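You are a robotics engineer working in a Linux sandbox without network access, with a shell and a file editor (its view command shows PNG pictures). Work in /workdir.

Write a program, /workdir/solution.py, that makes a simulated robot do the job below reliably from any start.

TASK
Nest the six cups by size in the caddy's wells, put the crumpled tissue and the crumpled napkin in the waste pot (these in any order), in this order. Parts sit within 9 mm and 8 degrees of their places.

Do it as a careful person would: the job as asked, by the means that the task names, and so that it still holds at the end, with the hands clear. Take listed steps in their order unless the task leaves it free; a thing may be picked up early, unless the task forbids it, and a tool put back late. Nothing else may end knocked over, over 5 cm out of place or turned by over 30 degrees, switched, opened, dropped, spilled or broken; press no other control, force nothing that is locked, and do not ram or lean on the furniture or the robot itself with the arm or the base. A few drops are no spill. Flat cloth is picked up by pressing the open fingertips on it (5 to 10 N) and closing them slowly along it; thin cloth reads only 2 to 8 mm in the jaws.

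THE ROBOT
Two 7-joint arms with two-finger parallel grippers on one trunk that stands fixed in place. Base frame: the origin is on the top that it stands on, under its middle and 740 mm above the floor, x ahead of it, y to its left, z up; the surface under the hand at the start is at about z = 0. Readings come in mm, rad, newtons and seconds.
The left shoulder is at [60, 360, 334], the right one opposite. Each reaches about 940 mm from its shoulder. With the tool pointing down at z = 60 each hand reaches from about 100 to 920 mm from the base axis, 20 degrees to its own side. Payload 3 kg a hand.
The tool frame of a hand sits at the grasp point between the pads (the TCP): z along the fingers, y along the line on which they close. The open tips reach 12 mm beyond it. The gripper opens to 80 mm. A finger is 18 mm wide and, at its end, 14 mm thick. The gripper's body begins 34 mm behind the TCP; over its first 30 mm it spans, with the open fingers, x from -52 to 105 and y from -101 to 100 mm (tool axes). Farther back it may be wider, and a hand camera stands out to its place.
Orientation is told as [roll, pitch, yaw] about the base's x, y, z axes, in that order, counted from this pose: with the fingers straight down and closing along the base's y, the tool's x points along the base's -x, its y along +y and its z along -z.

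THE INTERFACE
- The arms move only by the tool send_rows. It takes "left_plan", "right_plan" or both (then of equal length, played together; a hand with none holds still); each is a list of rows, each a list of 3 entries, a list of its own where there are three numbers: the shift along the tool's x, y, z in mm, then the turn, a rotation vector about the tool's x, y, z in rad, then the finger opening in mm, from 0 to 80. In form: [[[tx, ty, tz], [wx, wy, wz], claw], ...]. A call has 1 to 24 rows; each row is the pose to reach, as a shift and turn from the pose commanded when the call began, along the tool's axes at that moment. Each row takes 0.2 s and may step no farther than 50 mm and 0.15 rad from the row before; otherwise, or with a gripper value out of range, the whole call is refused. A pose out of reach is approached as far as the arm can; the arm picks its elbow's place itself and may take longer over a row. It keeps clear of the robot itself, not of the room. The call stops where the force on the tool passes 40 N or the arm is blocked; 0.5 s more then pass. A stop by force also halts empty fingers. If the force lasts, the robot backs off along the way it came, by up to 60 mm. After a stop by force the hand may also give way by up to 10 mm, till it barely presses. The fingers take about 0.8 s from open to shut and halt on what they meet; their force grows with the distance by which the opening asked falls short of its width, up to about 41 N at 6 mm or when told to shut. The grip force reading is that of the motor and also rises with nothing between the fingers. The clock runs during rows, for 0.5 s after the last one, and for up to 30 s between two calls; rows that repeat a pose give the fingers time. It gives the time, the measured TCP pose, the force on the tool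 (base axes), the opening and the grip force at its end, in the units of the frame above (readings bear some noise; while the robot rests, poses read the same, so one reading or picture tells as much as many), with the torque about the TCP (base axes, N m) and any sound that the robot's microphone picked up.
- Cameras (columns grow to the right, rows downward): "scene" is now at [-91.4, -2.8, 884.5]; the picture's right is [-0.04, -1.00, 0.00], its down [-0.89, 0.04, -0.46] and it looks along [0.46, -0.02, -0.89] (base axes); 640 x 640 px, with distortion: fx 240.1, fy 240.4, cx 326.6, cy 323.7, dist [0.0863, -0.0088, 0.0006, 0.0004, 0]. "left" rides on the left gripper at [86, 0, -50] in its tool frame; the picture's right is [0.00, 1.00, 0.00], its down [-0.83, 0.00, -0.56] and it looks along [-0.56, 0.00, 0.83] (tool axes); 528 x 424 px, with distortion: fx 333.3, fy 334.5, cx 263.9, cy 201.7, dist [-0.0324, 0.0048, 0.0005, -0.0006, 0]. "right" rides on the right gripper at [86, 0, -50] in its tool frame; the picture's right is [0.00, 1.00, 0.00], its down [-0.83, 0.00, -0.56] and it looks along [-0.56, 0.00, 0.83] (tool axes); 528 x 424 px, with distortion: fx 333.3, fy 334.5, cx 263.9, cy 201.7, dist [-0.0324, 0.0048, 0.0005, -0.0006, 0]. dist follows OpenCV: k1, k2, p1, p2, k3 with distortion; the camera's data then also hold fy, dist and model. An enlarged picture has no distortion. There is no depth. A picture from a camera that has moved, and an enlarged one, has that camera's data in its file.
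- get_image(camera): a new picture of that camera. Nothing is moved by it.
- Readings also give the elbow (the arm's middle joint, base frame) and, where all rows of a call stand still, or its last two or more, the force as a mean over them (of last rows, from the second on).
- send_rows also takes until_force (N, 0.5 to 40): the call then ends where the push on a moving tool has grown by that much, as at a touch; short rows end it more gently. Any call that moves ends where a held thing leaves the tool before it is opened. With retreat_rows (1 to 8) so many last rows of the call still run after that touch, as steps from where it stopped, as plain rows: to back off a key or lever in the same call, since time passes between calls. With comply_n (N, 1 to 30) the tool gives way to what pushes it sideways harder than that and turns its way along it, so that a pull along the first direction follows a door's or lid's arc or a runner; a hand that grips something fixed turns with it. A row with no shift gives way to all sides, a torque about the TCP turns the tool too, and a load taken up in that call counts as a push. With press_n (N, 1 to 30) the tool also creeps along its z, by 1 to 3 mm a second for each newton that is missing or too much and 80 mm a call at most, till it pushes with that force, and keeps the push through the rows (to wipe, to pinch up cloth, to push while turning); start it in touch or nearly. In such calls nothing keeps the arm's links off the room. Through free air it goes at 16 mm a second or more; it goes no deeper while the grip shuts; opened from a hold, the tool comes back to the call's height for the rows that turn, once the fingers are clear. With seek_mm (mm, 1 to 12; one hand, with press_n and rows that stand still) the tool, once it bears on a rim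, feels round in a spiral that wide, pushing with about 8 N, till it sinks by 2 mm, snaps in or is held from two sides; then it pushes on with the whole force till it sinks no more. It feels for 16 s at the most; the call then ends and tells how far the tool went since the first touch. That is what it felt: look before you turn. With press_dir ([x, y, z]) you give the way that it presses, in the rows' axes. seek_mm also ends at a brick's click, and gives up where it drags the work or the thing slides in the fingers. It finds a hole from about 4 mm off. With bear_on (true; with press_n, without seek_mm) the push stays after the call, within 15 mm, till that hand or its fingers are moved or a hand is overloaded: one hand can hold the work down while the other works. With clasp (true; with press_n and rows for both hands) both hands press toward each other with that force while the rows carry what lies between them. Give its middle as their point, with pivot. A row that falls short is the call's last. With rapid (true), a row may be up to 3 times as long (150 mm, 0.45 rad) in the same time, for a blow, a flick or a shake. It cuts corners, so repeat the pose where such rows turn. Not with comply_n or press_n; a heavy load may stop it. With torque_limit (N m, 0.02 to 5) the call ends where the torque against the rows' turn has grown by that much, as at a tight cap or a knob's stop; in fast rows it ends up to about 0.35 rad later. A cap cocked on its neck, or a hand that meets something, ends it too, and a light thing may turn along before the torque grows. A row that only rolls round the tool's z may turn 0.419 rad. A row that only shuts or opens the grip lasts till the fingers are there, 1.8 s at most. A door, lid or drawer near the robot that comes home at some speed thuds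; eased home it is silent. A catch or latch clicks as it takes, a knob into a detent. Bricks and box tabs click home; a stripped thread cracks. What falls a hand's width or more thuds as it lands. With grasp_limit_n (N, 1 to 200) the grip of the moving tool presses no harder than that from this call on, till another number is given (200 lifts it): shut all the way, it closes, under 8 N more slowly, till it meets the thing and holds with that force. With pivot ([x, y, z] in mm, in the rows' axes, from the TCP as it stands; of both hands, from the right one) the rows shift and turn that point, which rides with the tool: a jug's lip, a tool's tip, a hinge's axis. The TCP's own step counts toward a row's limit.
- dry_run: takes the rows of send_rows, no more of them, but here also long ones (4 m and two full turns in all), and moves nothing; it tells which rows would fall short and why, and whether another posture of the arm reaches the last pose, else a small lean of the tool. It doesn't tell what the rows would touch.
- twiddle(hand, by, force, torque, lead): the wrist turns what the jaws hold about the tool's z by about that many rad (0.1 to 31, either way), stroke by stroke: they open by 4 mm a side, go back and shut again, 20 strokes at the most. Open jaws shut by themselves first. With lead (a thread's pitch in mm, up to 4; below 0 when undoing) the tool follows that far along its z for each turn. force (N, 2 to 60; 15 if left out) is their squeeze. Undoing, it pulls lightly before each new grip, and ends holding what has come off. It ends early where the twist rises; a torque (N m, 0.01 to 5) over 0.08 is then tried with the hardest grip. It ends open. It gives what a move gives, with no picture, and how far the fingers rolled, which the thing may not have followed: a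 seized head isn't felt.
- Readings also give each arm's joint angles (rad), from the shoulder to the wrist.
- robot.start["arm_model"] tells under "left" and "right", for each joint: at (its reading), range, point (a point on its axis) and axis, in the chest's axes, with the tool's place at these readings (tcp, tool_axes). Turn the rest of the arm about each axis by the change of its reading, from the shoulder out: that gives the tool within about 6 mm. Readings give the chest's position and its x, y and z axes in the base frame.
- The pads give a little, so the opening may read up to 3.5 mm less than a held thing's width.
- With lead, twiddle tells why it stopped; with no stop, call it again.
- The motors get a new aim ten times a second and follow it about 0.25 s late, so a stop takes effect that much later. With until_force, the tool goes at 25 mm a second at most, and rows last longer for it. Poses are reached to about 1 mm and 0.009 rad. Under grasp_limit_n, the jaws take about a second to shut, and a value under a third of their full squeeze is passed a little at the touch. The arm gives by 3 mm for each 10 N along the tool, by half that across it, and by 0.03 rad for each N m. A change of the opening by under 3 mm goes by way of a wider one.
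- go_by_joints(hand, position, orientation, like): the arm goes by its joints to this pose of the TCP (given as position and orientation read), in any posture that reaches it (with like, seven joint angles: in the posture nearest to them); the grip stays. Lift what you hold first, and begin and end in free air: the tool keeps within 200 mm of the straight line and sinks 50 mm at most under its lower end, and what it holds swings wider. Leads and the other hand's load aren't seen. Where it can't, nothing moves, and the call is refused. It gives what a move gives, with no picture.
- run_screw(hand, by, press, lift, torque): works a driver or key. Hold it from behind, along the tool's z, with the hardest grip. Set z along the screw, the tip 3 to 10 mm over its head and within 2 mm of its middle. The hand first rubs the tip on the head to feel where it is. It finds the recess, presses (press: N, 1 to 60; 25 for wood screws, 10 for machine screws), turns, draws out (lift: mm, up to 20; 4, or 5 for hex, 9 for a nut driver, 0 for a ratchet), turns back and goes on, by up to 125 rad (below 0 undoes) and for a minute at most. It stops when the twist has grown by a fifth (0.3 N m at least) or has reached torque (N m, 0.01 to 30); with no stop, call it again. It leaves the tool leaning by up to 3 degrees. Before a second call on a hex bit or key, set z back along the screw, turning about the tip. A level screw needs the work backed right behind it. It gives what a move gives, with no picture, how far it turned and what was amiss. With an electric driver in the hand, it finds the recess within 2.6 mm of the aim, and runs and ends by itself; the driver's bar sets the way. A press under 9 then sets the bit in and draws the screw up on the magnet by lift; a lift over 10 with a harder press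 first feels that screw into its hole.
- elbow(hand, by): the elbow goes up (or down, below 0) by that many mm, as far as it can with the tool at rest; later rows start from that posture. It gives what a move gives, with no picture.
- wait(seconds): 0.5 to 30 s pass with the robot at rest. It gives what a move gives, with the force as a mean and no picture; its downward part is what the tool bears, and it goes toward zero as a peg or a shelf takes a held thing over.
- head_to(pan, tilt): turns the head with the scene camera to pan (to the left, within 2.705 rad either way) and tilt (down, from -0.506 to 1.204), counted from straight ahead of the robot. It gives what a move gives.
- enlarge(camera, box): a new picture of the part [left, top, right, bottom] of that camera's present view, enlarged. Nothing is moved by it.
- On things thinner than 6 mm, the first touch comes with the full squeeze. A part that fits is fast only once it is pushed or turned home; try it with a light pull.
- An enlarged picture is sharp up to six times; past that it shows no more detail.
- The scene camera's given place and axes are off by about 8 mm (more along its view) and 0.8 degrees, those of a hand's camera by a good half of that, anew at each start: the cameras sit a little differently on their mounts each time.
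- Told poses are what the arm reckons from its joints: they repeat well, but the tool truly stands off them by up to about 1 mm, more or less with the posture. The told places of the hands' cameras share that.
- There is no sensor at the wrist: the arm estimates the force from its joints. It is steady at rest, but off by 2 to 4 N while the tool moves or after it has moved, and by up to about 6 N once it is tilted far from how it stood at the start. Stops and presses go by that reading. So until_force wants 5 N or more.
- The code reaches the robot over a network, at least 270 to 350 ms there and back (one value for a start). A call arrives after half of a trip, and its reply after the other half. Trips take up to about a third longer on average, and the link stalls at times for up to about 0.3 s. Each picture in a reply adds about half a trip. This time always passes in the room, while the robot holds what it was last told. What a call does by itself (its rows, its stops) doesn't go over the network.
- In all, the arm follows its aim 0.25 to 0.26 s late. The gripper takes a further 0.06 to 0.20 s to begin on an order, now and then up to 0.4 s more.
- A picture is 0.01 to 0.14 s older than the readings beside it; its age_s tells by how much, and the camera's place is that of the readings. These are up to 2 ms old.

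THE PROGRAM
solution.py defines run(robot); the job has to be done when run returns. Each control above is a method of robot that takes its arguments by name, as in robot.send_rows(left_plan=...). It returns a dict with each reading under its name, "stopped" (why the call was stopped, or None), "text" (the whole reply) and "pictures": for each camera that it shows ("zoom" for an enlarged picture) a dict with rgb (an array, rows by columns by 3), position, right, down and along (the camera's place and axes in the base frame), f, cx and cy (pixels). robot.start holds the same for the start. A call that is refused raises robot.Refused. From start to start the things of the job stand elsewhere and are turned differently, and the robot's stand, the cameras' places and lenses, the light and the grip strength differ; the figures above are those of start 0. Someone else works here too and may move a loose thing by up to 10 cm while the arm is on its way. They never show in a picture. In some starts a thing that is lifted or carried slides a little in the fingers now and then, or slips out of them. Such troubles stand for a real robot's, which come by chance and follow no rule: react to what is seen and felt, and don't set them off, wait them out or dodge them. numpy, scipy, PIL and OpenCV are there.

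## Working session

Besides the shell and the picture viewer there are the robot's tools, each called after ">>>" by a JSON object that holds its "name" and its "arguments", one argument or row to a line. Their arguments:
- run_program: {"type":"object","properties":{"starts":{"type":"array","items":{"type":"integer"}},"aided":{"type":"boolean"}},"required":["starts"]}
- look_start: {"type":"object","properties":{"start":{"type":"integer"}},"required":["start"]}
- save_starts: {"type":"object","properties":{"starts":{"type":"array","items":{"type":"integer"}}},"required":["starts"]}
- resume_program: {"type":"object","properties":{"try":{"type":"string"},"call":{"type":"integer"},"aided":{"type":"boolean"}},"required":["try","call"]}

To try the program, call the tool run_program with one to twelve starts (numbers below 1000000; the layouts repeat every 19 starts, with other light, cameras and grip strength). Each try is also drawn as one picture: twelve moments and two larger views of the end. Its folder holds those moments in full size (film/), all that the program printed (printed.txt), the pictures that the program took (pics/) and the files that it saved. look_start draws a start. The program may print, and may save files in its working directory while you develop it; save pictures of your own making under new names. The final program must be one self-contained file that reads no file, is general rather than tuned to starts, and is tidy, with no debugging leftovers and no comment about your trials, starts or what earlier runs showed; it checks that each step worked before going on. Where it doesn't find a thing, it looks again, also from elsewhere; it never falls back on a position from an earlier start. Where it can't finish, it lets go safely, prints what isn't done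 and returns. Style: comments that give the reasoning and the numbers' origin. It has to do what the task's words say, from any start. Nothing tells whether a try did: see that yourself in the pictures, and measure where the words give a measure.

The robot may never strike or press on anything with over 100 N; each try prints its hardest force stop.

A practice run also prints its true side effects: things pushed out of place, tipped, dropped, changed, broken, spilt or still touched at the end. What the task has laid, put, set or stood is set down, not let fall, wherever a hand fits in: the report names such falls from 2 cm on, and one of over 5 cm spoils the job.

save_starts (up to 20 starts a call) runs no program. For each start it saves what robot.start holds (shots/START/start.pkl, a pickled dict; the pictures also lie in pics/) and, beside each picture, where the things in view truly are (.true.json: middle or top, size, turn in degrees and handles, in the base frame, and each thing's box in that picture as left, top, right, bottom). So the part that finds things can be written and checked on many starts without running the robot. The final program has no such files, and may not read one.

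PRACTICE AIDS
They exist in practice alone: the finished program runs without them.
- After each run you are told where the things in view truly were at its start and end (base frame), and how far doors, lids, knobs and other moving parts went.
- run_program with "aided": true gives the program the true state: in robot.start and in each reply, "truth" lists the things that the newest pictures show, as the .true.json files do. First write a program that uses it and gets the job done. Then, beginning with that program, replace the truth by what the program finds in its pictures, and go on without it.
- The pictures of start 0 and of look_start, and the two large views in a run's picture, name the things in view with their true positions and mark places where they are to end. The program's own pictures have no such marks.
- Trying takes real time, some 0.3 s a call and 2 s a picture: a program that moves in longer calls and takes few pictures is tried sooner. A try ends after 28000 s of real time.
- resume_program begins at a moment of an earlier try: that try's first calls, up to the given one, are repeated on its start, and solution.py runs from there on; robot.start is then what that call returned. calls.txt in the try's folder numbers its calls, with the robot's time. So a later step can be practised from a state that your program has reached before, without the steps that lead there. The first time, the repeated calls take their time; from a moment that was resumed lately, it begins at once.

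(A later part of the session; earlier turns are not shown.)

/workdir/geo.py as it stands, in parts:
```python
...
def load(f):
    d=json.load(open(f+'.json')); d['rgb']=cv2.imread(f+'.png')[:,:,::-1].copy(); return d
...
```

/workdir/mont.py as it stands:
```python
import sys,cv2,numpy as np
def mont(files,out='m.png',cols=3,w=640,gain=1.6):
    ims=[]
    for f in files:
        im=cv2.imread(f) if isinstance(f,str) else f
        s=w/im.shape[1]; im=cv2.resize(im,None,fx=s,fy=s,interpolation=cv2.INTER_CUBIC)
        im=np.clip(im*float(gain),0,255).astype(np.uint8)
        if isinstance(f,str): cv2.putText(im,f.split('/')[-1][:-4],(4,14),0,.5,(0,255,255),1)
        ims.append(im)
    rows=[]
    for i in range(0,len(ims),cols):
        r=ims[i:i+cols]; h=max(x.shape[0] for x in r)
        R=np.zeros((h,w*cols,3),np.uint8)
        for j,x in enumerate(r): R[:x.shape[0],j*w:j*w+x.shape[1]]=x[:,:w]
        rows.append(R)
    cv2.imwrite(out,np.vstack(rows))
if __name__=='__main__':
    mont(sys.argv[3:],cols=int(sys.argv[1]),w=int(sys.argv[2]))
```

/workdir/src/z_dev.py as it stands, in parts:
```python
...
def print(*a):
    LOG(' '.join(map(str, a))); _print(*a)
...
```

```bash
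        if kind is WAD or self.room.clearance(arm, plan.pick, thing) < 6:   # only now is a wad's width well seen
            plan = self.plan([thing], [arm], spot)
            if plan is None:
                raise Setback(f"there is no room round the {kind.name}")
            arm.go(plan.pick.at_height(plan.travel))
        near = lifted(thing.at, kind.height + (26 if kind is WAD else 40))
        arm.go(plan.pick.moved(near), step=25.0)
        thing = self.confirm(arm, thing)
        return replace(plan, thing=thing, pick=plan.pick.moved(lifted(thing.at, plan.pick.at[2])))

    def lower(self, arm, pose):
        """Move over a pose, then down to it, stopping at a touch. Returns how far it stopped short."""
        arm.go(pose.at_height(arm.aim.at[2]), step=25.0)
        arm.attempt(pose, step=20.0, until_force=TOUCH)
        return arm.measured().at[2] - pose.at[2]

    def see_hold(self, arm, view, hold):
        """Measure how the cup hangs now; it may have slid. It is then left out of the picture."""
        size, pose = hold.size, arm.measured()
        rim, foot = pose.to_base(hold.rim), pose.to_base(hold.foot)
        rings = [trace_ring(view, rim[:2], size.radius, rim[2] - sunk, 5.0) for sunk in (0, 5, 10, 16)]
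        if not any(rings) or arm.gap > size.touch + SPREAD + 2:
            raise Setback(f"the {size.name} is not on the fingers")
        seen = max(filter(None, rings), key=lambda ring: ring.share).centre
        foot = foot + seen - rim
        found = find_foot(view, size, foot)
        LOG('hold rim %s foot %s share %s gap %.1f' % (pose.to_tool(seen).round(1), None if found is None else pose.to_tool(found).round(1), [r and round(r.share, 2) for r in rings], arm.gap), 2)  #DEV
        foot = foot if found is None else found
        CHECK_HOLD(size, seen, foot)  #DEV
        view.hide(cone(foot, size.foot + 1.5, seen, size.radius + 3))
        return Hold(size, pose.to_tool(seen), pose.to_tool(foot))

    def pick_cup(self, plan):
        arm, size = plan.arm, plan.thing.kind
        if self.lower(arm, plan.pick) > 3:
            raise Setback(f"the fingers met something over the {size.name}")
        arm.fingers(size.touch + SPREAD)
        LOG('spread gap %.1f' % arm.gap, 2)  #DEV
        pose = arm.measured()
        hold = Hold(size, *(pose.to_tool(lifted(plan.thing.at, z)) for z in (size.height, 0.0)))
        self.room.loose.remove(plan.thing)
        # The first look is taken just off the table, where a poor hold would do no harm.
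        arm.go(pose.at_height(pose.at[2] + 15), step=10.0)
        hold = self.see_hold(arm, self.hand_view(arm), hold)
        if arm.measured().to_base(hold.foot)[2] < 7:
            raise Setback(f"the {size.name} stayed on the table")
        return hold

    def see_mouth(self, view, size):
        """The middle of the ring that the cup is to enter. None if the caddy has been moved."""
        room = self.room
        (radius, top), well = room.mouth(size), room.caddy.place(size.well_u)
        ring = trace_ring(view, well, radius, top, 6.0)
        LOG('mouth %s' % (ring and (ring.at.round(1), (ring.at - well).round(1), round(ring.radius - radius, 2), round(ring.share, 2)),), 2)  #DEV
        if ring and abs(ring.radius - radius) < 1.5:
            return ring.at

    def refind_caddy(self, plan):
        """With a thing in hand: find the caddy again, and a pose for setting the thing down in it."""
        arm, room = plan.arm, self.room
        arm.rise(plan.travel)
        at = room.caddy.at
        room.caddy = find_caddy(self.hand_view(arm), at - 130, at + 130) or room.caddy
        leans = WAD_LEANS if plan.thing.kind is WAD else [plan.pick.lean[1]]
        for _, place in two_unlike(self.places(arm, plan.thing, leans, plan.travel)):
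            if arm.can(place.at_height(plan.travel), place):
                return replace(plan, place=place)
        raise Setback("the caddy is out of this arm's reach")

    def nest(self, plan, hold):
        """Carry a held cup to its well and seat it."""
        arm, size, room = plan.arm, hold.size, self.room
        for _ in range(3):
            well, (_, top) = room.caddy.place(size.well_u), room.mouth(size)
            arm.go(hold.standing(plan.place, lifted(well, plan.travel - size.height)), step=35.0)
            for _ in range(2):   # one look from above, and one with the foot 12 mm over the mouth
                view = self.hand_view(arm)
                hold = self.see_hold(arm, view, hold)
                mouth = self.see_mouth(view, size)
                if mouth is None:
                    break
                arm.go(hold.standing(plan.place, lifted(mouth, top + 12)), step=25.0)
            else:
                # Aiming 1 mm under the seat keeps the push small, though a stop comes 0.25 s late.
                short = self.lower(arm, hold.standing(plan.place, lifted(mouth, room.seat(size) - 1)))
                LOG('seated short %.1f' % short, 2)  #DEV
                if short < 10:
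                    return self.leave_stack(arm, size)
            plan = self.refind_caddy(plan)
        raise Setback(f"the {size.name} doesn't go into its place")

    def leave_stack(self, arm, size):
        """Let go, and check by the height of the top rim that the stack has grown by one nested cup."""
        room = self.room
        well, top = room.caddy.place(size.well_u), room.seat(size) + size.height
        arm.fingers(size.slim)
        arm.go(arm.aim.at_height(top + 90), step=25.0)
        ring = trace_ring(self.hand_view(arm), well, size.radius, top, 8.0, 0.5)
        LOG('stack %s' % (ring and (ring.centre - lifted(well, top)).round(1),))  #DEV
        if ring is None or apart(ring.centre, well) > 9 or abs(ring.centre[2] - top) > size.pitch / 2:
            raise Setback(f"the {size.name} doesn't sit in its stack")
        room.done[size] += 1

    def stand(self, arm, hold, pose, spot):
        """Set a held cup down on the table."""
        arm.go(hold.standing(pose, lifted(spot, arm.measured().to_base(hold.foot)[2])), step=35.0)
        hold = self.see_hold(arm, self.hand_view(arm), hold)
        arm.go(hold.standing(pose, lifted(spot, 15.0)), step=25.0)
        self.lower(arm, hold.standing(pose, lifted(spot, -1.0)))
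        arm.fingers(hold.size.slim)
        self.room.loose.append(Thing(hold.size, spot))

    def move_cup(self, plan, spot):
        arm, size = plan.arm, plan.thing.kind
        try:
            hold = self.pick_cup(plan)
        except Setback:
            self.lower(arm, plan.pick.at_height(min(arm.aim.at[2], plan.pick.at[2] + 3)))
            arm.fingers(size.slim)
            raise
        try:
            arm.go(arm.aim.at_height(plan.travel), step=30.0)
            if spot is None:
                self.nest(plan, hold)
            else:
                self.stand(arm, hold, plan.place, spot)
        except Setback as why:
            LOG('carry setback: %s' % why)  #DEV
            if arm.opening > size.slim:   # still spread: take the cup back to where it stood
                arm.rise(plan.travel)
                self.stand(arm, hold, plan.pick, plan.thing.at)
            raise

    def check_wad(self, arm):
        if arm.gap < 15:
            raise Setback("the wad is not in the jaws")

    def bin(self, plan):
        """Carry a held wad into the pot and let go of it there."""
        arm, room = plan.arm, self.room
        for _ in range(3):
            arm.go(plan.place.at_height(plan.travel), step=35.0)
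            plan = self.refind_caddy(plan)
            arm.go(plan.place.at_height(plan.travel), step=35.0)
            arm.go(plan.place.at_height(POT_TOP + 40), step=25.0)
            self.check_wad(arm)
            # A finger is 14.5 thick up to 6 behind the TCP and then gains 0.66 a mm. Opened by 4, both
            # have to fit the pot's 90 with 4 to spare, or they would wedge and lift the caddy.
            spare = (86 - 4 - arm.gap) / 2 - 14.5
            place = plan.place.at_height(POT_TOP - 6 - np.clip(spare / 0.66, 0, 16))
            self.hand_view(arm)  #DEV
            short = self.lower(arm, place)
            LOG('pot gap %.1f z %.1f short %.1f' % (arm.gap, arm.aim.at[2], short))  #DEV
            if arm.aim.at[2] < POT_TOP:   # the wad hangs under the TCP, so it is inside
                self.check_wad(arm)
                arm.fingers(arm.gap + 4)
                arm.go(arm.aim.at_height(plan.travel), step=20.0)
                self.look_from(arm, room.caddy.place(POT_U), plan.place.yaw, 0.15, 200.0)
                room.done[WAD] += 1
                return
            arm.rise(plan.travel)
        raise Setback("the wad doesn't go into the pot")

    def lay(self, arm, pose):
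        """Lay a held wad on the table."""
        arm.go(pose.at_height(arm.aim.at[2]), step=35.0)
        arm.go(pose.at_height(pose.at[2] + 25), step=25.0)
        self.lower(arm, pose)
        arm.fingers(WAD_OPENING)

    def move_wad(self, plan, spot):
        arm = plan.arm
        if self.lower(arm, plan.pick) > 4:
            raise Setback("the fingers met something beside the wad")
        arm.fingers(0.0, grasp_limit_n=WAD_GRIP_N)
        LOG('wad gap %.1f' % arm.gap, 2)  #DEV
        self.room.loose.remove(plan.thing)
        try:
            self.check_wad(arm)
            arm.go(arm.aim.at_height(plan.travel), step=30.0)
            self.check_wad(arm)
            if spot is None:
                self.bin(plan)
            else:
                self.lay(arm, plan.place)
        except Setback as why:
            LOG('carry setback: %s' % why)  #DEV
            if arm.opening == 0 and arm.gap > 15:   # still held: take it back to where it lay
                arm.rise(plan.travel)
                self.lay(arm, plan.pick)
            raise

    # ----- The whole -----

    def one_round(self, kind):
        # Cups that aren't accounted for could be hit; wads are too low for that.
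        self.survey({SMALL, LARGE, kind})
        things = self.room.things(kind)
        if not things:
            raise Setback(f"no further {kind.name} is to be seen")
        plan, spot = self.plan(things, self.arms), None
        if plan is None:
            plan, spot = self.make_way(things[0])
        try:
            plan = self.approach(plan, spot)
            (self.move_wad if plan.thing.kind is WAD else self.move_cup)(plan, spot)
        except Setback:
            self.setbacks[plan.arm] += 0.3   # in time the other arm gets a turn
            raise

    def work(self):
        calibrated = False
        for _ in range(ROUNDS):
            kinds = [kind for kind in ORDER if self.room.done[kind] < kind.count]
            if not kinds:
                break
            try:
                if not calibrated:
                    self.calibrate()
                    calibrated = True
                self.one_round(kinds[0])
            except Setback as why:
                print(f"Setback: {why}.")
        for arm in self.arms:
            arm.park()
        self.survey(())
        for kind in ORDER:
            print(f"{kind.name}s in the caddy: {self.room.done[kind]} of {kind.count}")


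def two_unlike(rated):
    """Of (cost, pose) pairs sorted by cost: the best, and the best whose yaw is over 50 degrees from it."""
    return rated[:1] + [pair for pair in rated if abs(pair[1].yaw - rated[0][1].yaw) > 0.9][:1]


def run(robot):
    robot = SPY(robot)  #DEV
    Job(robot).work()
E
python3 - <<'E'
s=open('/workdir/src/a_head.py').read()
s=s.replace("from dataclasses import dataclass, field\n","from dataclasses import dataclass, replace\nfrom functools import cached_property\nfrom itertools import chain, islice, product\n")
open('/workdir/src/a_head.py','w').write(s)
E
cat > src/z_dev.py <<'E'

import pickle as _pk
_S = {'t': 0.0, 'truth': [], 'n': 0, 'log': open('log.txt', 'w') if __name__ != 'vis' else None}
def LOG(text, level=1):
    if _S['log'] is None: return
    line = '%6.1f #%d %s' % (_S['t'], _S['n'], str(text).replace('np.float64', '').replace('array', '').replace('\n', ' '))
    _S['log'].write(line + '\n'); _S['log'].flush()
_print = print
def print(*a):
    LOG(' '.join(map(str, a))); _print(*a)
class SPY:
    def __init__(s, r): s.r, s.start, s.Refused = r, r.start, r.Refused
    def __getattr__(s, n):
        def f(**k):
            _S['n'] += 1
            rep = getattr(s.r, n)(**k)
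            _S['t'] = rep.get('time_s', _S['t'])
            if rep.get('truth'):
                _S['truth'] = rep['truth'] + ([o for o in _S['truth'] if o not in rep['truth']] if n == 'enlarge' and _S.get('last') == 'enlarge' else [])
            _S['last'] = n
            if 'thud' in rep.get('text', '') or 'ound' in rep.get('text', '').replace('round', ''): LOG('TEXT ' + rep['text'][:300])
            return rep
        return f
def _near(kind, at):
    key = {'small cup': 'small', 'large cup': 'large', 'paper wad': 'crumpled', 'caddy': 'caddy'}[kind]
    c = [o for o in _S['truth'] if key in o['name']]
    return min(c, key=lambda o: apart(o['centre'], at)) if c else None
def CHECK_THING(t):
    o = _near(t.kind.name, t.at)
    LOG('seen %s %s err %s' % (t.kind.name, t.at.round(1), o and (t.at - o['centre'][:2]).round(1)), 2)
def CHECK_ROOM(room):
    o = _near('caddy', room.caddy.at)
    out = 'survey caddy %s %.0f err %s' % (room.caddy.at.round(), np.degrees(wrap(room.caddy.yaw)), o and ((room.caddy.at - o['centre'][:2]).round(), round(np.degrees(wrap(room.caddy.yaw - np.radians(o['yaw']))), 1)))
    for t in room.loose:
        o = _near(t.kind.name, t.at); out += ' %s%s%s' % (t.kind.name[0], t.at.round().astype(int), 'e%.0f' % apart(o['centre'], t.at) if o else '')
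    LOG(out)
def CHECK_HOLD(size, rim, foot):
    o = _near(size.name, rim)
    if o: LOG('   true: mid err %s tilt %s (seen %.1f) foot z err %.1f' % (((rim + foot) / 2 - o['centre']).round(1), o['tilt'], np.degrees(apart(rim, foot) / size.height), foot[2] - o['foot_top_z'][0]), 2)
E
cat > build.py <<'E'
import sys,re
parts=['a_head','b_things','c_view','d_arm','e_room','f_job']
s=''.join(open(f'/workdir/src/{p}.py').read() for p in parts)
if 'final' in sys.argv:
    s=''.join(l for l in s.splitlines(True) if not l.rstrip().endswith('#DEV'))
    s=re.sub(r'Refused as why:\n(?!.*why)','Refused:\n',s)
else: s+=open('/workdir/src/z_dev.py').read()
open('/workdir/solution.py','w').write(s); compile(s,'solution.py','exec'); print(len(s.splitlines()),'lines')
E
python3 build.py; python3 -m pyflakes solution.py 2>&1 | head
```

```text
1227 lines
python3.13: No module named pyflakes
```

>>> {"name": "run_program", "arguments": {
  "starts": [0,9],
  "aided": true
}}

```text
start 0: the program ran to its end; ended at 1000 s after 636 calls; force stops 0; side effects: none; picture: runs/010_start0/film.png
truly, at the start (base frame, mm): cup caddy middle [268.0, 17.0, 35.0], turned -105.0 degrees; small used cup middle [232.0, -232.0, 34.0], turned 120.0 degrees; small used cup middle [483.0, 203.0, 34.0], turned -9.0 degrees; small used cup middle [417.0, -82.0, 34.0], turned -69.0 degrees; large used cup middle [273.0, 249.0, 78.0], turned 168.0 degrees; large used cup middle [445.0, 329.0, 78.0], turned 38.0 degrees; large used cup middle [427.0, -258.0, 78.0], turned -11.0 degrees; crumpled tissue middle [282.0, -323.0, 14.0], turned 74.0 degrees; waste pot top [247.0, -61.0, 14.0], turned -105.0 degrees; crumpled napkin middle [263.0, 416.0, 12.0], turned -51.0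 degrees
truly, at the end (base frame, mm): cup caddy middle [268.0, 17.0, 35.0], turned -105.0 degrees; small used cup middle [232.0, -232.0, 34.0], turned 120.0 degrees; small used cup middle [483.0, 208.0, 34.0], turned 4.0 degrees; small used cup middle [401.0, -134.0, 34.0], turned -72.0 degrees; large used cup middle [273.0, 249.0, 78.0], turned 168.0 degrees; large used cup middle [445.0, 329.0, 78.0], turned 38.0 degrees; large used cup middle [427.0, -258.0, 78.0], turned -11.0 degrees; crumpled tissue middle [282.0, -323.0, 14.0], turned 74.0 degrees; waste pot top [247.0, -61.0, 14.0], turned -105.0 degrees; crumpled napkin middle [263.0, 416.0, 12.0], turned -51.0 degrees
Setback: the small cup is no longer where it was.
Setback: the small cup is no longer where it was.
Setback: the small cup is not on the fingers.
Setback: the small cup is no longer where it was.
Setback: the small cup is no longer where it was.
Setback: the small cup is no longer where it was.
Setback: the small cup is no longer where it was.
Setback: the small cup is no longer where it was.
Setback: the small cup is no longer where it was.
Setback: the small cup is no longer where it was.
Setback: the small cup is no longer where it was.
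Setback: the small cup is not on the fingers.
Setback: the small cup is no longer where it was.
Setback: the small cup is not on the fingers.
Setback: the small cup is no longer where it was.
Setback: the small cup is no longer where it was.
Setback: the small cup is no longer where it was.
Setback: the small cup is not on the fingers.
Setback: the small cup is no longer where it was.
Setback: the small cup is no longer where it was.
Setback: the small cup is no longer where it was.
Setback: the small cup is no longer where it was.
Setback: the small cup is no longer where it was.
Setback: the small cup is no longer where it was.
small cups in the caddy: 0 of 3
large cups in the caddy: 0 of 3
paper wads in the caddy: 0 of 2

start 9: the program ran to its end; ended at 1192 s after 853 calls; force stops 0; side effects: none; picture: runs/010_start9/film.png
truly, at the start (base frame, mm): cup caddy middle [227.0, -39.0, 35.0], turned -94.0 degrees; small used cup middle [246.0, -251.0, 34.0], turned 82.0 degrees; small used cup middle [599.0, 18.0, 34.0], turned -10.0 degrees; small used cup middle [395.0, -7.0, 34.0], turned -177.0 degrees; large used cup middle [331.0, 190.0, 78.0], turned 168.0 degrees; large used cup middle [516.0, 264.0, 78.0], turned 152.0 degrees; large used cup middle [417.0, -206.0, 78.0], turned -99.0 degrees; crumpled tissue middle [378.0, -348.0, 14.0], turned 72.0 degrees; waste pot top [222.0, -119.0, 14.0], turned -94.0 degrees; crumpled napkin middle [366.0, 322.0, 12.0], turned 118.0 degrees
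truly, at the end (base frame, mm): cup caddy middle [227.0, -39.0, 35.0], turned -94.0 degrees; small used cup middle [242.0, -256.0, 34.0], turned 80.0 degrees; small used cup middle [598.0, 17.0, 34.0], turned -10.0 degrees; small used cup middle [347.0, 43.0, 34.0], turned -175.0 degrees; large used cup middle [330.0, 187.0, 78.0], turned 171.0 degrees; large used cup middle [516.0, 264.0, 78.0], turned 152.0 degrees; large used cup middle [417.0, -206.0, 78.0], turned -99.0 degrees; crumpled tissue middle [378.0, -348.0, 14.0], turned 72.0 degrees; waste pot top [222.0, -119.0, 14.0], turned -94.0 degrees; crumpled napkin middle [366.0, 322.0, 12.0], turned 118.0 degrees
Setback: the small cup is not on the fingers.
Setback: the small cup is not on the fingers.
Setback: the small cup is not on the fingers.
Setback: the small cup is no longer where it was.
Setback: the small cup is not on the fingers.
Setback: the small cup is not on the fingers.
Setback: the small cup is no longer where it was.
Setback: the small cup is not on the fingers.
Setback: the small cup is not on the fingers.
Setback: the small cup is not on the fingers.
Setback: the small cup is not on the fingers.
Setback: the small cup is no longer where it was.
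Setback: the small cup is not on the fingers.
Setback: the small cup is not on the fingers.
Setback: the small cup is no longer where it was.
Setback: the small cup is not on the fingers.
Setback: the small cup is no longer where it was.
Setback: the small cup is not on the fingers.
Setback: the small cup is no longer where it was.
Setback: the small cup is not on the fingers.
Setback: the small cup is no longer where it was.
Setback: the large cup is not on the fingers.
Setback: the large cup is not on the fingers.
Setback: the large cup is not on the fingers.
small cups in the caddy: 0 of 3
large cups in the caddy: 0 of 3
paper wads in the caddy: 0 of 2
```

```bash
cd /workdir; head -50 runs/010_start0/log.txt | cut -c1-260; tail -30 runs/010_start9/log.txt | cut -c1-220;  ls runs/010_start0/pics | head -70 | grep png | tr '\n' ' '
```

```text
   7.1 #5 caddy score scene 1.38
   7.1 #6 dry left of 4: left hand would fall short: row 4 (row 4: joint 7 at its end (1 is at the shoulder); short by 57.0 mm and 1.606 rad; another posture of the arm reaches the last pose)
  18.4 #10 caddy score left 1.21
  23.1 #13 caddy score left 1.14
  28.9 #16 caddy score left 1.34
  42.5 #24 dry right of 4: right hand would fall short: row 4 (row 4: joint 7 at its end (1 is at the shoulder); short by 42.0 mm and 1.152 rad; another posture of the arm reaches the last pose)
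  50.8 #28 caddy score right 1.30
  55.6 #31 caddy score right 1.26
  61.2 #34 caddy score right 1.29
  70.8 #40 calibrated 33 rings misfit 0.59 [('scene', 8), ('left', 14), ('right', 11)]
  76.0 #43 caddy score scene 1.30
  76.0 #43 survey caddy [264.  17.] -105 err (([-4.,  0.]), (-0.0)) l[272 250]e2 l[443 331]e2 l[ 427 -257]e1 s[482 204]e2 s[416 -81]e1 s[ 231 -232]e1 p[ 280 -322]e2
  76.0 #44 plan right small cup at [416. -81.] cost 0.5 pick yaw 0.79 lean 0.00 room 36 place yaw 0.26 lean 0.00 room 44 refusals 0
  83.5 #46 seen small cup [416.5 -81. ] err [-0.5  1. ]
  87.4 #48 Setback: the small cup is no longer where it was.
  93.9 #52 caddy score scene 1.31
  93.9 #52 survey caddy [264.  17.] -105 err (([-4.,  0.]), (-0.0)) l[272 250]e2 l[443 331]e2 l[ 427 -257]e1 s[ 400 -133]e1 s[482 204]e2 s[ 231 -232]e1 p[ 280 -322]e2
 100.4 #54 dry left of 10: left hand would fall short: row 4, 5, 6, 7, 8, 9, 10 (row 4: the arm would meet the robot's body; short by 65.0 mm and 1.833 rad; another posture of the arm reaches the last pose)
 102.7 #56 dry left of 9: left hand would fall short: row 8, 9 (row 8: the arm would meet the robot's body; short by 38.0 mm and 2.094 rad; another posture of the arm reaches the last pose)
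 105.9 #58 dry left of 10: left hand would fall short: row 4, 5, 6, 7, 8, 9, 10 (row 4: the arm would meet the robot's body; short by 71.0 mm and 2.025 rad; another posture of the arm reaches the last pose)
 108.2 #60 dry left of 8: left hand would fall short: row 7, 8 (row 7: the arm would meet the robot's body; short by 51.0 mm and 1.902 rad; another posture of the arm reaches the last pose)
 108.2 #61 plan right small cup at [482. 204.] cost 1.4 pick yaw 1.31 lean -0.18 room 36 place yaw 1.31 lean -0.18 room 37 refusals 4
 114.4 #63 seen small cup [483.  204.1] err [0.  1.1]
 117.5 #65 Setback: the small cup is no longer where it was.
 124.0 #69 caddy score scene 1.31
 124.0 #69 survey caddy [264.  17.] -105 err (([-4.,  0.]), (-0.0)) l[272 250]e2 l[443 331]e2 l[ 427 -257]e1 s[ 400 -133]e1 s[482 204]e2 s[ 231 -232]e1 p[ 280 -321]e2
 130.3 #71 dry left of 10: left hand would fall short: row 4, 5, 6, 7, 8, 9, 10 (row 4: the arm would meet the robot's body; short by 65.0 mm and 1.833 rad; another posture of the arm reaches the last pose)
 132.5 #73 dry left of 9: left hand would fall short: row 8, 9 (row 8: the arm would meet the robot's body; short by 38.0 mm and 2.094 rad; another posture of the arm reaches the last pose)
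 135.8 #75 dry left of 10: left hand would fall short: row 4, 5, 6, 7, 8, 9, 10 (row 4: the arm would meet the robot's body; short by 71.0 mm and 2.025 rad; another posture of the arm reaches the last pose)
 138.0 #77 dry left of 8: left hand would fall short: row 7, 8 (row 7: the arm would meet the robot's body; short by 51.0 mm and 1.902 rad; another posture of the arm reaches the last pose)
 141.2 #79 dry left of 10: left hand would fall short: row 4, 5, 6, 7, 8, 9, 10 (row 4: the arm would meet the robot's body; short by 59.0 mm and 1.658 rad; another posture of the arm reaches the last pose)
 141.2 #80 plan right small cup at [482. 204.] cost 1.7 pick yaw 1.31 lean -0.18 room 36 place yaw 1.31 lean -0.18 room 37 refusals 5
 147.4 #82 seen small cup [483.1 204.2] err [0.1 1.2]
 150.5 #84 seen small cup [483.2 206.1] err [0.2 3.1]
 158.1 #87 spread gap 22.4
 164.2 #92 Setback: the small cup is not on the fingers.
 170.4 #96 caddy score scene 1.30
 170.4 #96 survey caddy [264.  17.] -105 err (([-4.,  0.]), (-0.0)) l[272 250]e2 l[443 331]e2 l[ 427 -257]e1 s[483 207]e2 s[ 400 -133]e1 s[ 231 -232]e1 p[ 280 -321]e2
 176.7 #98 dry left of 10: left hand would fall short: row 4, 5, 6, 7, 8, 9, 10 (row 4: the arm would meet the robot's body; short by 65.0 mm and 1.833 rad; another posture of the arm reaches the last pose)
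 178.9 #100 dry left of 9: left hand would fall short: row 8, 9 (row 8: the arm would meet the robot's body; short by 38.0 mm and 2.094 rad; another posture of the arm reaches the last pose)
 182.0 #102 dry left of 10: left hand would fall short: row 4, 5, 6, 7, 8, 9, 10 (row 4: the arm would meet the robot's body; short by 71.0 mm and 2.025 rad; another posture of the arm reaches the last pose)
 184.2 #104 dry left of 8: left hand would fall short: row 7, 8 (row 7: the arm would meet the robot's body; short by 51.0 mm and 1.902 rad; another posture of the arm reaches the last pose)
 187.2 #106 dry left of 10: left hand would fall short: row 4, 5, 6, 7, 8, 9, 10 (row 4: the arm would meet the robot's body; short by 59.0 mm and 1.658 rad; another posture of the arm reaches the last pose)
 189.5 #108 dry left of 9: left hand would fall short: row 8, 9 (row 8: the arm would meet the robot's body; short by 35.0 mm and 2.077 rad; another posture of the arm reaches the last pose)
 189.5 #109 plan right small cup at [483. 207.] cost 2.0 pick yaw 1.31 lean -0.18 room 35 place yaw 1.31 lean -0.18 room 37 refusals 6
 195.8 #111 seen small cup [483.7 207.1] err [-0.3  1.1]
 199.0 #113 Setback: the small cup is no longer where it was.
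 204.9 #117 caddy score scene 1.30
 204.9 #117 survey caddy [264.  17.] -105 err (([-4.,  0.]), (-0.0)) l[444 331]e2 l[272 250]e2 l[ 427 -257]e1 s[ 400 -133]e1 s[483 207]e2 s[ 231 -232]e1 p[ 280 -321]e2
 210.3 #119 dry left of 10: left hand would fall short: row 4, 5, 6, 7, 8, 9, 10 (row 4: the arm would meet the robot's body; short by 65.0 mm and 1.833 rad; another posture of the arm reaches the last pose)
1128.1 #807 Setback: the large cup is not on the fingers.
1133.3 #811 caddy score scene 1.49
1133.3 #811 survey caddy [225. -38.] -94 err (([-2.,  1.]), (-0.3)) l[328 188]e1 l[515 264]e1 l[ 417 -206]e0 s[346  43]e1 s[597  18]e1 s[ 241 -256]e1 p[ 378 -346]e2 p[363 319]e4
1138.7 #813 dry left of 10: left hand would fall short: row 4, 5, 6, 7, 8, 9, 10 (row 4: the arm would meet the robot's body; short by 68.0 mm and 1.868 rad; another posture of the arm reaches the last pose)
1140.8 #815 dry left of 9: left hand would fall short: row 4, 5, 6, 7, 8, 9 (row 4: joint 7 at its end (1 is at the shoulder); short by 51.0 mm and 1.641 rad; another posture of the arm reaches the last pose)
1140.8 #816 dry left of 9: left hand would fall short: row 8, 9 (row 8: the arm would meet the robot's body; short by 29.0 mm and 2.182 rad; another posture of the arm reaches the last pose)
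1140.8 #817 dry left of 9: left hand would fall short: row 4, 5, 6, 7, 8, 9 (row 4: joint 7 at its end (1 is at the shoulder); short by 51.0 mm and 1.623 rad; another posture of the arm reaches the last pose)
1144.5 #819 dry left of 10: left hand would fall short: row 5, 6, 7, 8, 9, 10 (row 5: the arm would meet the other arm; short by 33.0 mm and 0.087 rad; another posture of the arm reaches the last pose)
1146.6 #821 dry left of 8: left hand would fall short: row 7, 8 (row 7: the arm would meet the robot's body; short by 51.0 mm and 2.094 rad; another posture of the arm reaches the last pose)
1149.7 #823 dry left of 10: left hand would fall short: row 4, 5, 6, 7, 8, 9, 10 (row 4: the arm would meet the robot's body; short by 62.0 mm and 1.693 rad; another posture of the arm reaches the last pose)
1151.8 #825 dry left of 9: left hand would fall short: row 8, 9 (row 8: the arm would meet the robot's body; short by 79.0 mm and 2.147 rad; another posture of the arm reaches the last pose)
1151.8 #826 dry left of 8: left hand would fall short: row 3, 4, 5, 6, 7, 8 (row 3: joint 2, 7 at its end (1 is at the shoulder); short by 29.0 mm and 0.768 rad; another posture of the arm reaches the last pose)
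1151.8 #827 dry left of 8: left hand would fall short: row 7, 8 (row 7: the arm would meet the robot's body; short by 52.0 mm and 2.129 rad; another posture of the arm reaches the last pose)
1155.5 #829 dry left of 10: left hand would fall short: row 5, 6, 7, 8, 9, 10 (row 5: the arm would meet the robot's body; short by 87.0 mm and 2.478 rad; another posture of the arm reaches the last pose)
1157.6 #831 dry left of 9: left hand would fall short: row 4, 5, 6, 7, 8, 9 (row 4: joint 7 at its end (1 is at the shoulder); short by 43.0 mm and 1.344 rad; another posture of the arm reaches the last pose)
1157.6 #832 dry left of 9: left hand would fall short: row 4, 5, 6, 7, 8, 9 (row 4: joint 7 at its end (1 is at the shoulder); short by 51.0 mm and 1.641 rad; another posture of the arm reaches the last pose)
1157.6 #833 dry left of 8: left hand would fall short: row 7, 8 (row 7: the arm would meet the robot's body; short by 51.0 mm and 2.112 rad; another posture of the arm reaches the last pose)
1157.6 #834 dry left of 9: left hand would fall short: row 7, 8, 9 (row 7: the arm would meet the robot's body; short by 45.0 mm and 1.815 rad; another posture of the arm reaches the last pose)
1157.6 #835 dry left of 9: left hand would fall short: row 3, 4, 5, 6, 7 (row 3: the arm would meet the robot's body; short by 27.0 mm and 0.75 rad; another posture of the arm reaches the last pose)
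1157.6 #836 dry left of 9: left hand would fall short: row 7, 8, 9 (row 7: the arm would meet the robot's body; short by 47.0 mm and 1.815 rad; another posture of the arm reaches the last pose)
1157.6 #837 plan right large cup at [328. 188.] cost 5.5 pick yaw 0.52 lean 0.00 room 106 place yaw 0.00 lean 0.00 room 42 refusals 3
1166.2 #839 seen large cup [328.7 189.4] err [-0.3  1.4]
1169.2 #841 seen large cup [328.  189.5] err [-1.   1.5]
1180.1 #844 spread gap 54.1
1186.2 #849 Setback: the large cup is not on the fingers.
1191.3 #853 caddy score scene 1.49
1191.3 #853 survey caddy [225. -38.] -94 err (([-2.,  1.]), (-0.3)) l[329 187]e1 l[515 264]e1 l[ 417 -206]e0 s[346  43]e1 s[597  18]e1 s[ 241 -256]e1 p[ 378 -346]e3 p[362 320]e4
1191.3 #853 small cups in the caddy: 0 of 3
1191.3 #853 large cups in the caddy: 0 of 3
1191.3 #853 paper wads in the caddy: 0 of 2
000_left.png 000_right.png 000_scene.png 005_zoom.png 006_zoom.png 012_left.png 016_left.png 020_left.png 024_left.png 027_left.png 035_right.png 039_right.png 043_right.png 047_right.png 050_right.png 053_zoom.png 054_zoom.png 058_right.png 060_right.png 064_zoom.png 065_zoom.png 079_right.png 081_right.png 085_zoom.png 086_zoom.png 102_right.png 104_right.png 110_right.png 117_zoom.png 118_zoom.png 135_right.png 138_right.png 141_zoom.png 142_zoom.png 160_right.png 
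```

```bash
cd /workdir; python3 -c "
import pickle,numpy as np
s=pickle.load(open('shots/0/start.pkl','rb'))
for n in ('left','right'):
    m=s['arm_model'][n]; print(n,m['range'],np.round(m['axis'],1).tolist())
"; P=runs/010_start0/pics; python3 mont.py 3 528 $P/060_right.png $P/081_right.png $P/104_right.png $P/110_right.png $P/138_right.png $(ls runs/010_start9/pics/*right.png | tail -1); grep -n "" runs/010_start0/calls.txt | sed -n 1,30p | cut -c1-200
```

```text
left [[-2.86234, 2.86234], [-1.72788, 1.72788], [-2.86234, 2.86234], [0.10472, 3.03687], [-2.86234, 2.86234], [-0.57596, 3.12414], [-3.64774, 2.07694]] [[0.0, 0.0, -1.0], [0.0, 1.0, 0.0], [0.1, -0.0, -1.0], [0.1, 1.0, 0.0], [-0.8, 0.1, 0.6], [0.1, 1.0, 0.0], [0.0, -0.0, 1.0]]
right [[-2.86234, 2.86234], [-1.72788, 1.72788], [-2.86234, 2.86234], [0.10472, 3.03687], [-2.86234, 2.86234], [-0.57596, 3.12414], [-3.64774, 2.07694]] [[0.0, 0.0, 1.0], [-0.3, 1.0, 0.0], [-0.1, -0.0, 1.0], [-0.4, 0.9, -0.0], [0.8, 0.3, -0.5], [-0.4, 0.9, -0.0], [0.0, 0.0, -1.0]]
1:1 0.9 s send_rows
2:2 3.9 s go_by_joints
3:3 7.1 s go_by_joints
4:4 7.5 s enlarge
5:5 8.1 s enlarge
6:6 9.7 s dry_run
7:7 10.1 s dry_run
8:8 16.5 s send_rows
9:9 18.4 s send_rows
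10:10 18.7 s get_image
11:11 20.0 s dry_run
12:12 23.1 s send_rows
13:13 23.5 s get_image
14:14 24.9 s dry_run
15:15 28.9 s send_rows
16:16 29.3 s get_image
17:17 30.6 s dry_run
18:18 34.5 s send_rows
19:19 34.8 s get_image
20:20 35.7 s dry_run
21:21 38.8 s send_rows
22:22 39.1 s get_image
23:23 42.5 s go_by_joints
24:24 42.9 s dry_run
25:25 43.3 s dry_run
26:26 49.0 s send_rows
27:27 50.8 s send_rows
28:28 51.2 s get_image
29:29 52.5 s dry_run
30:30 55.6 s send_rows
```

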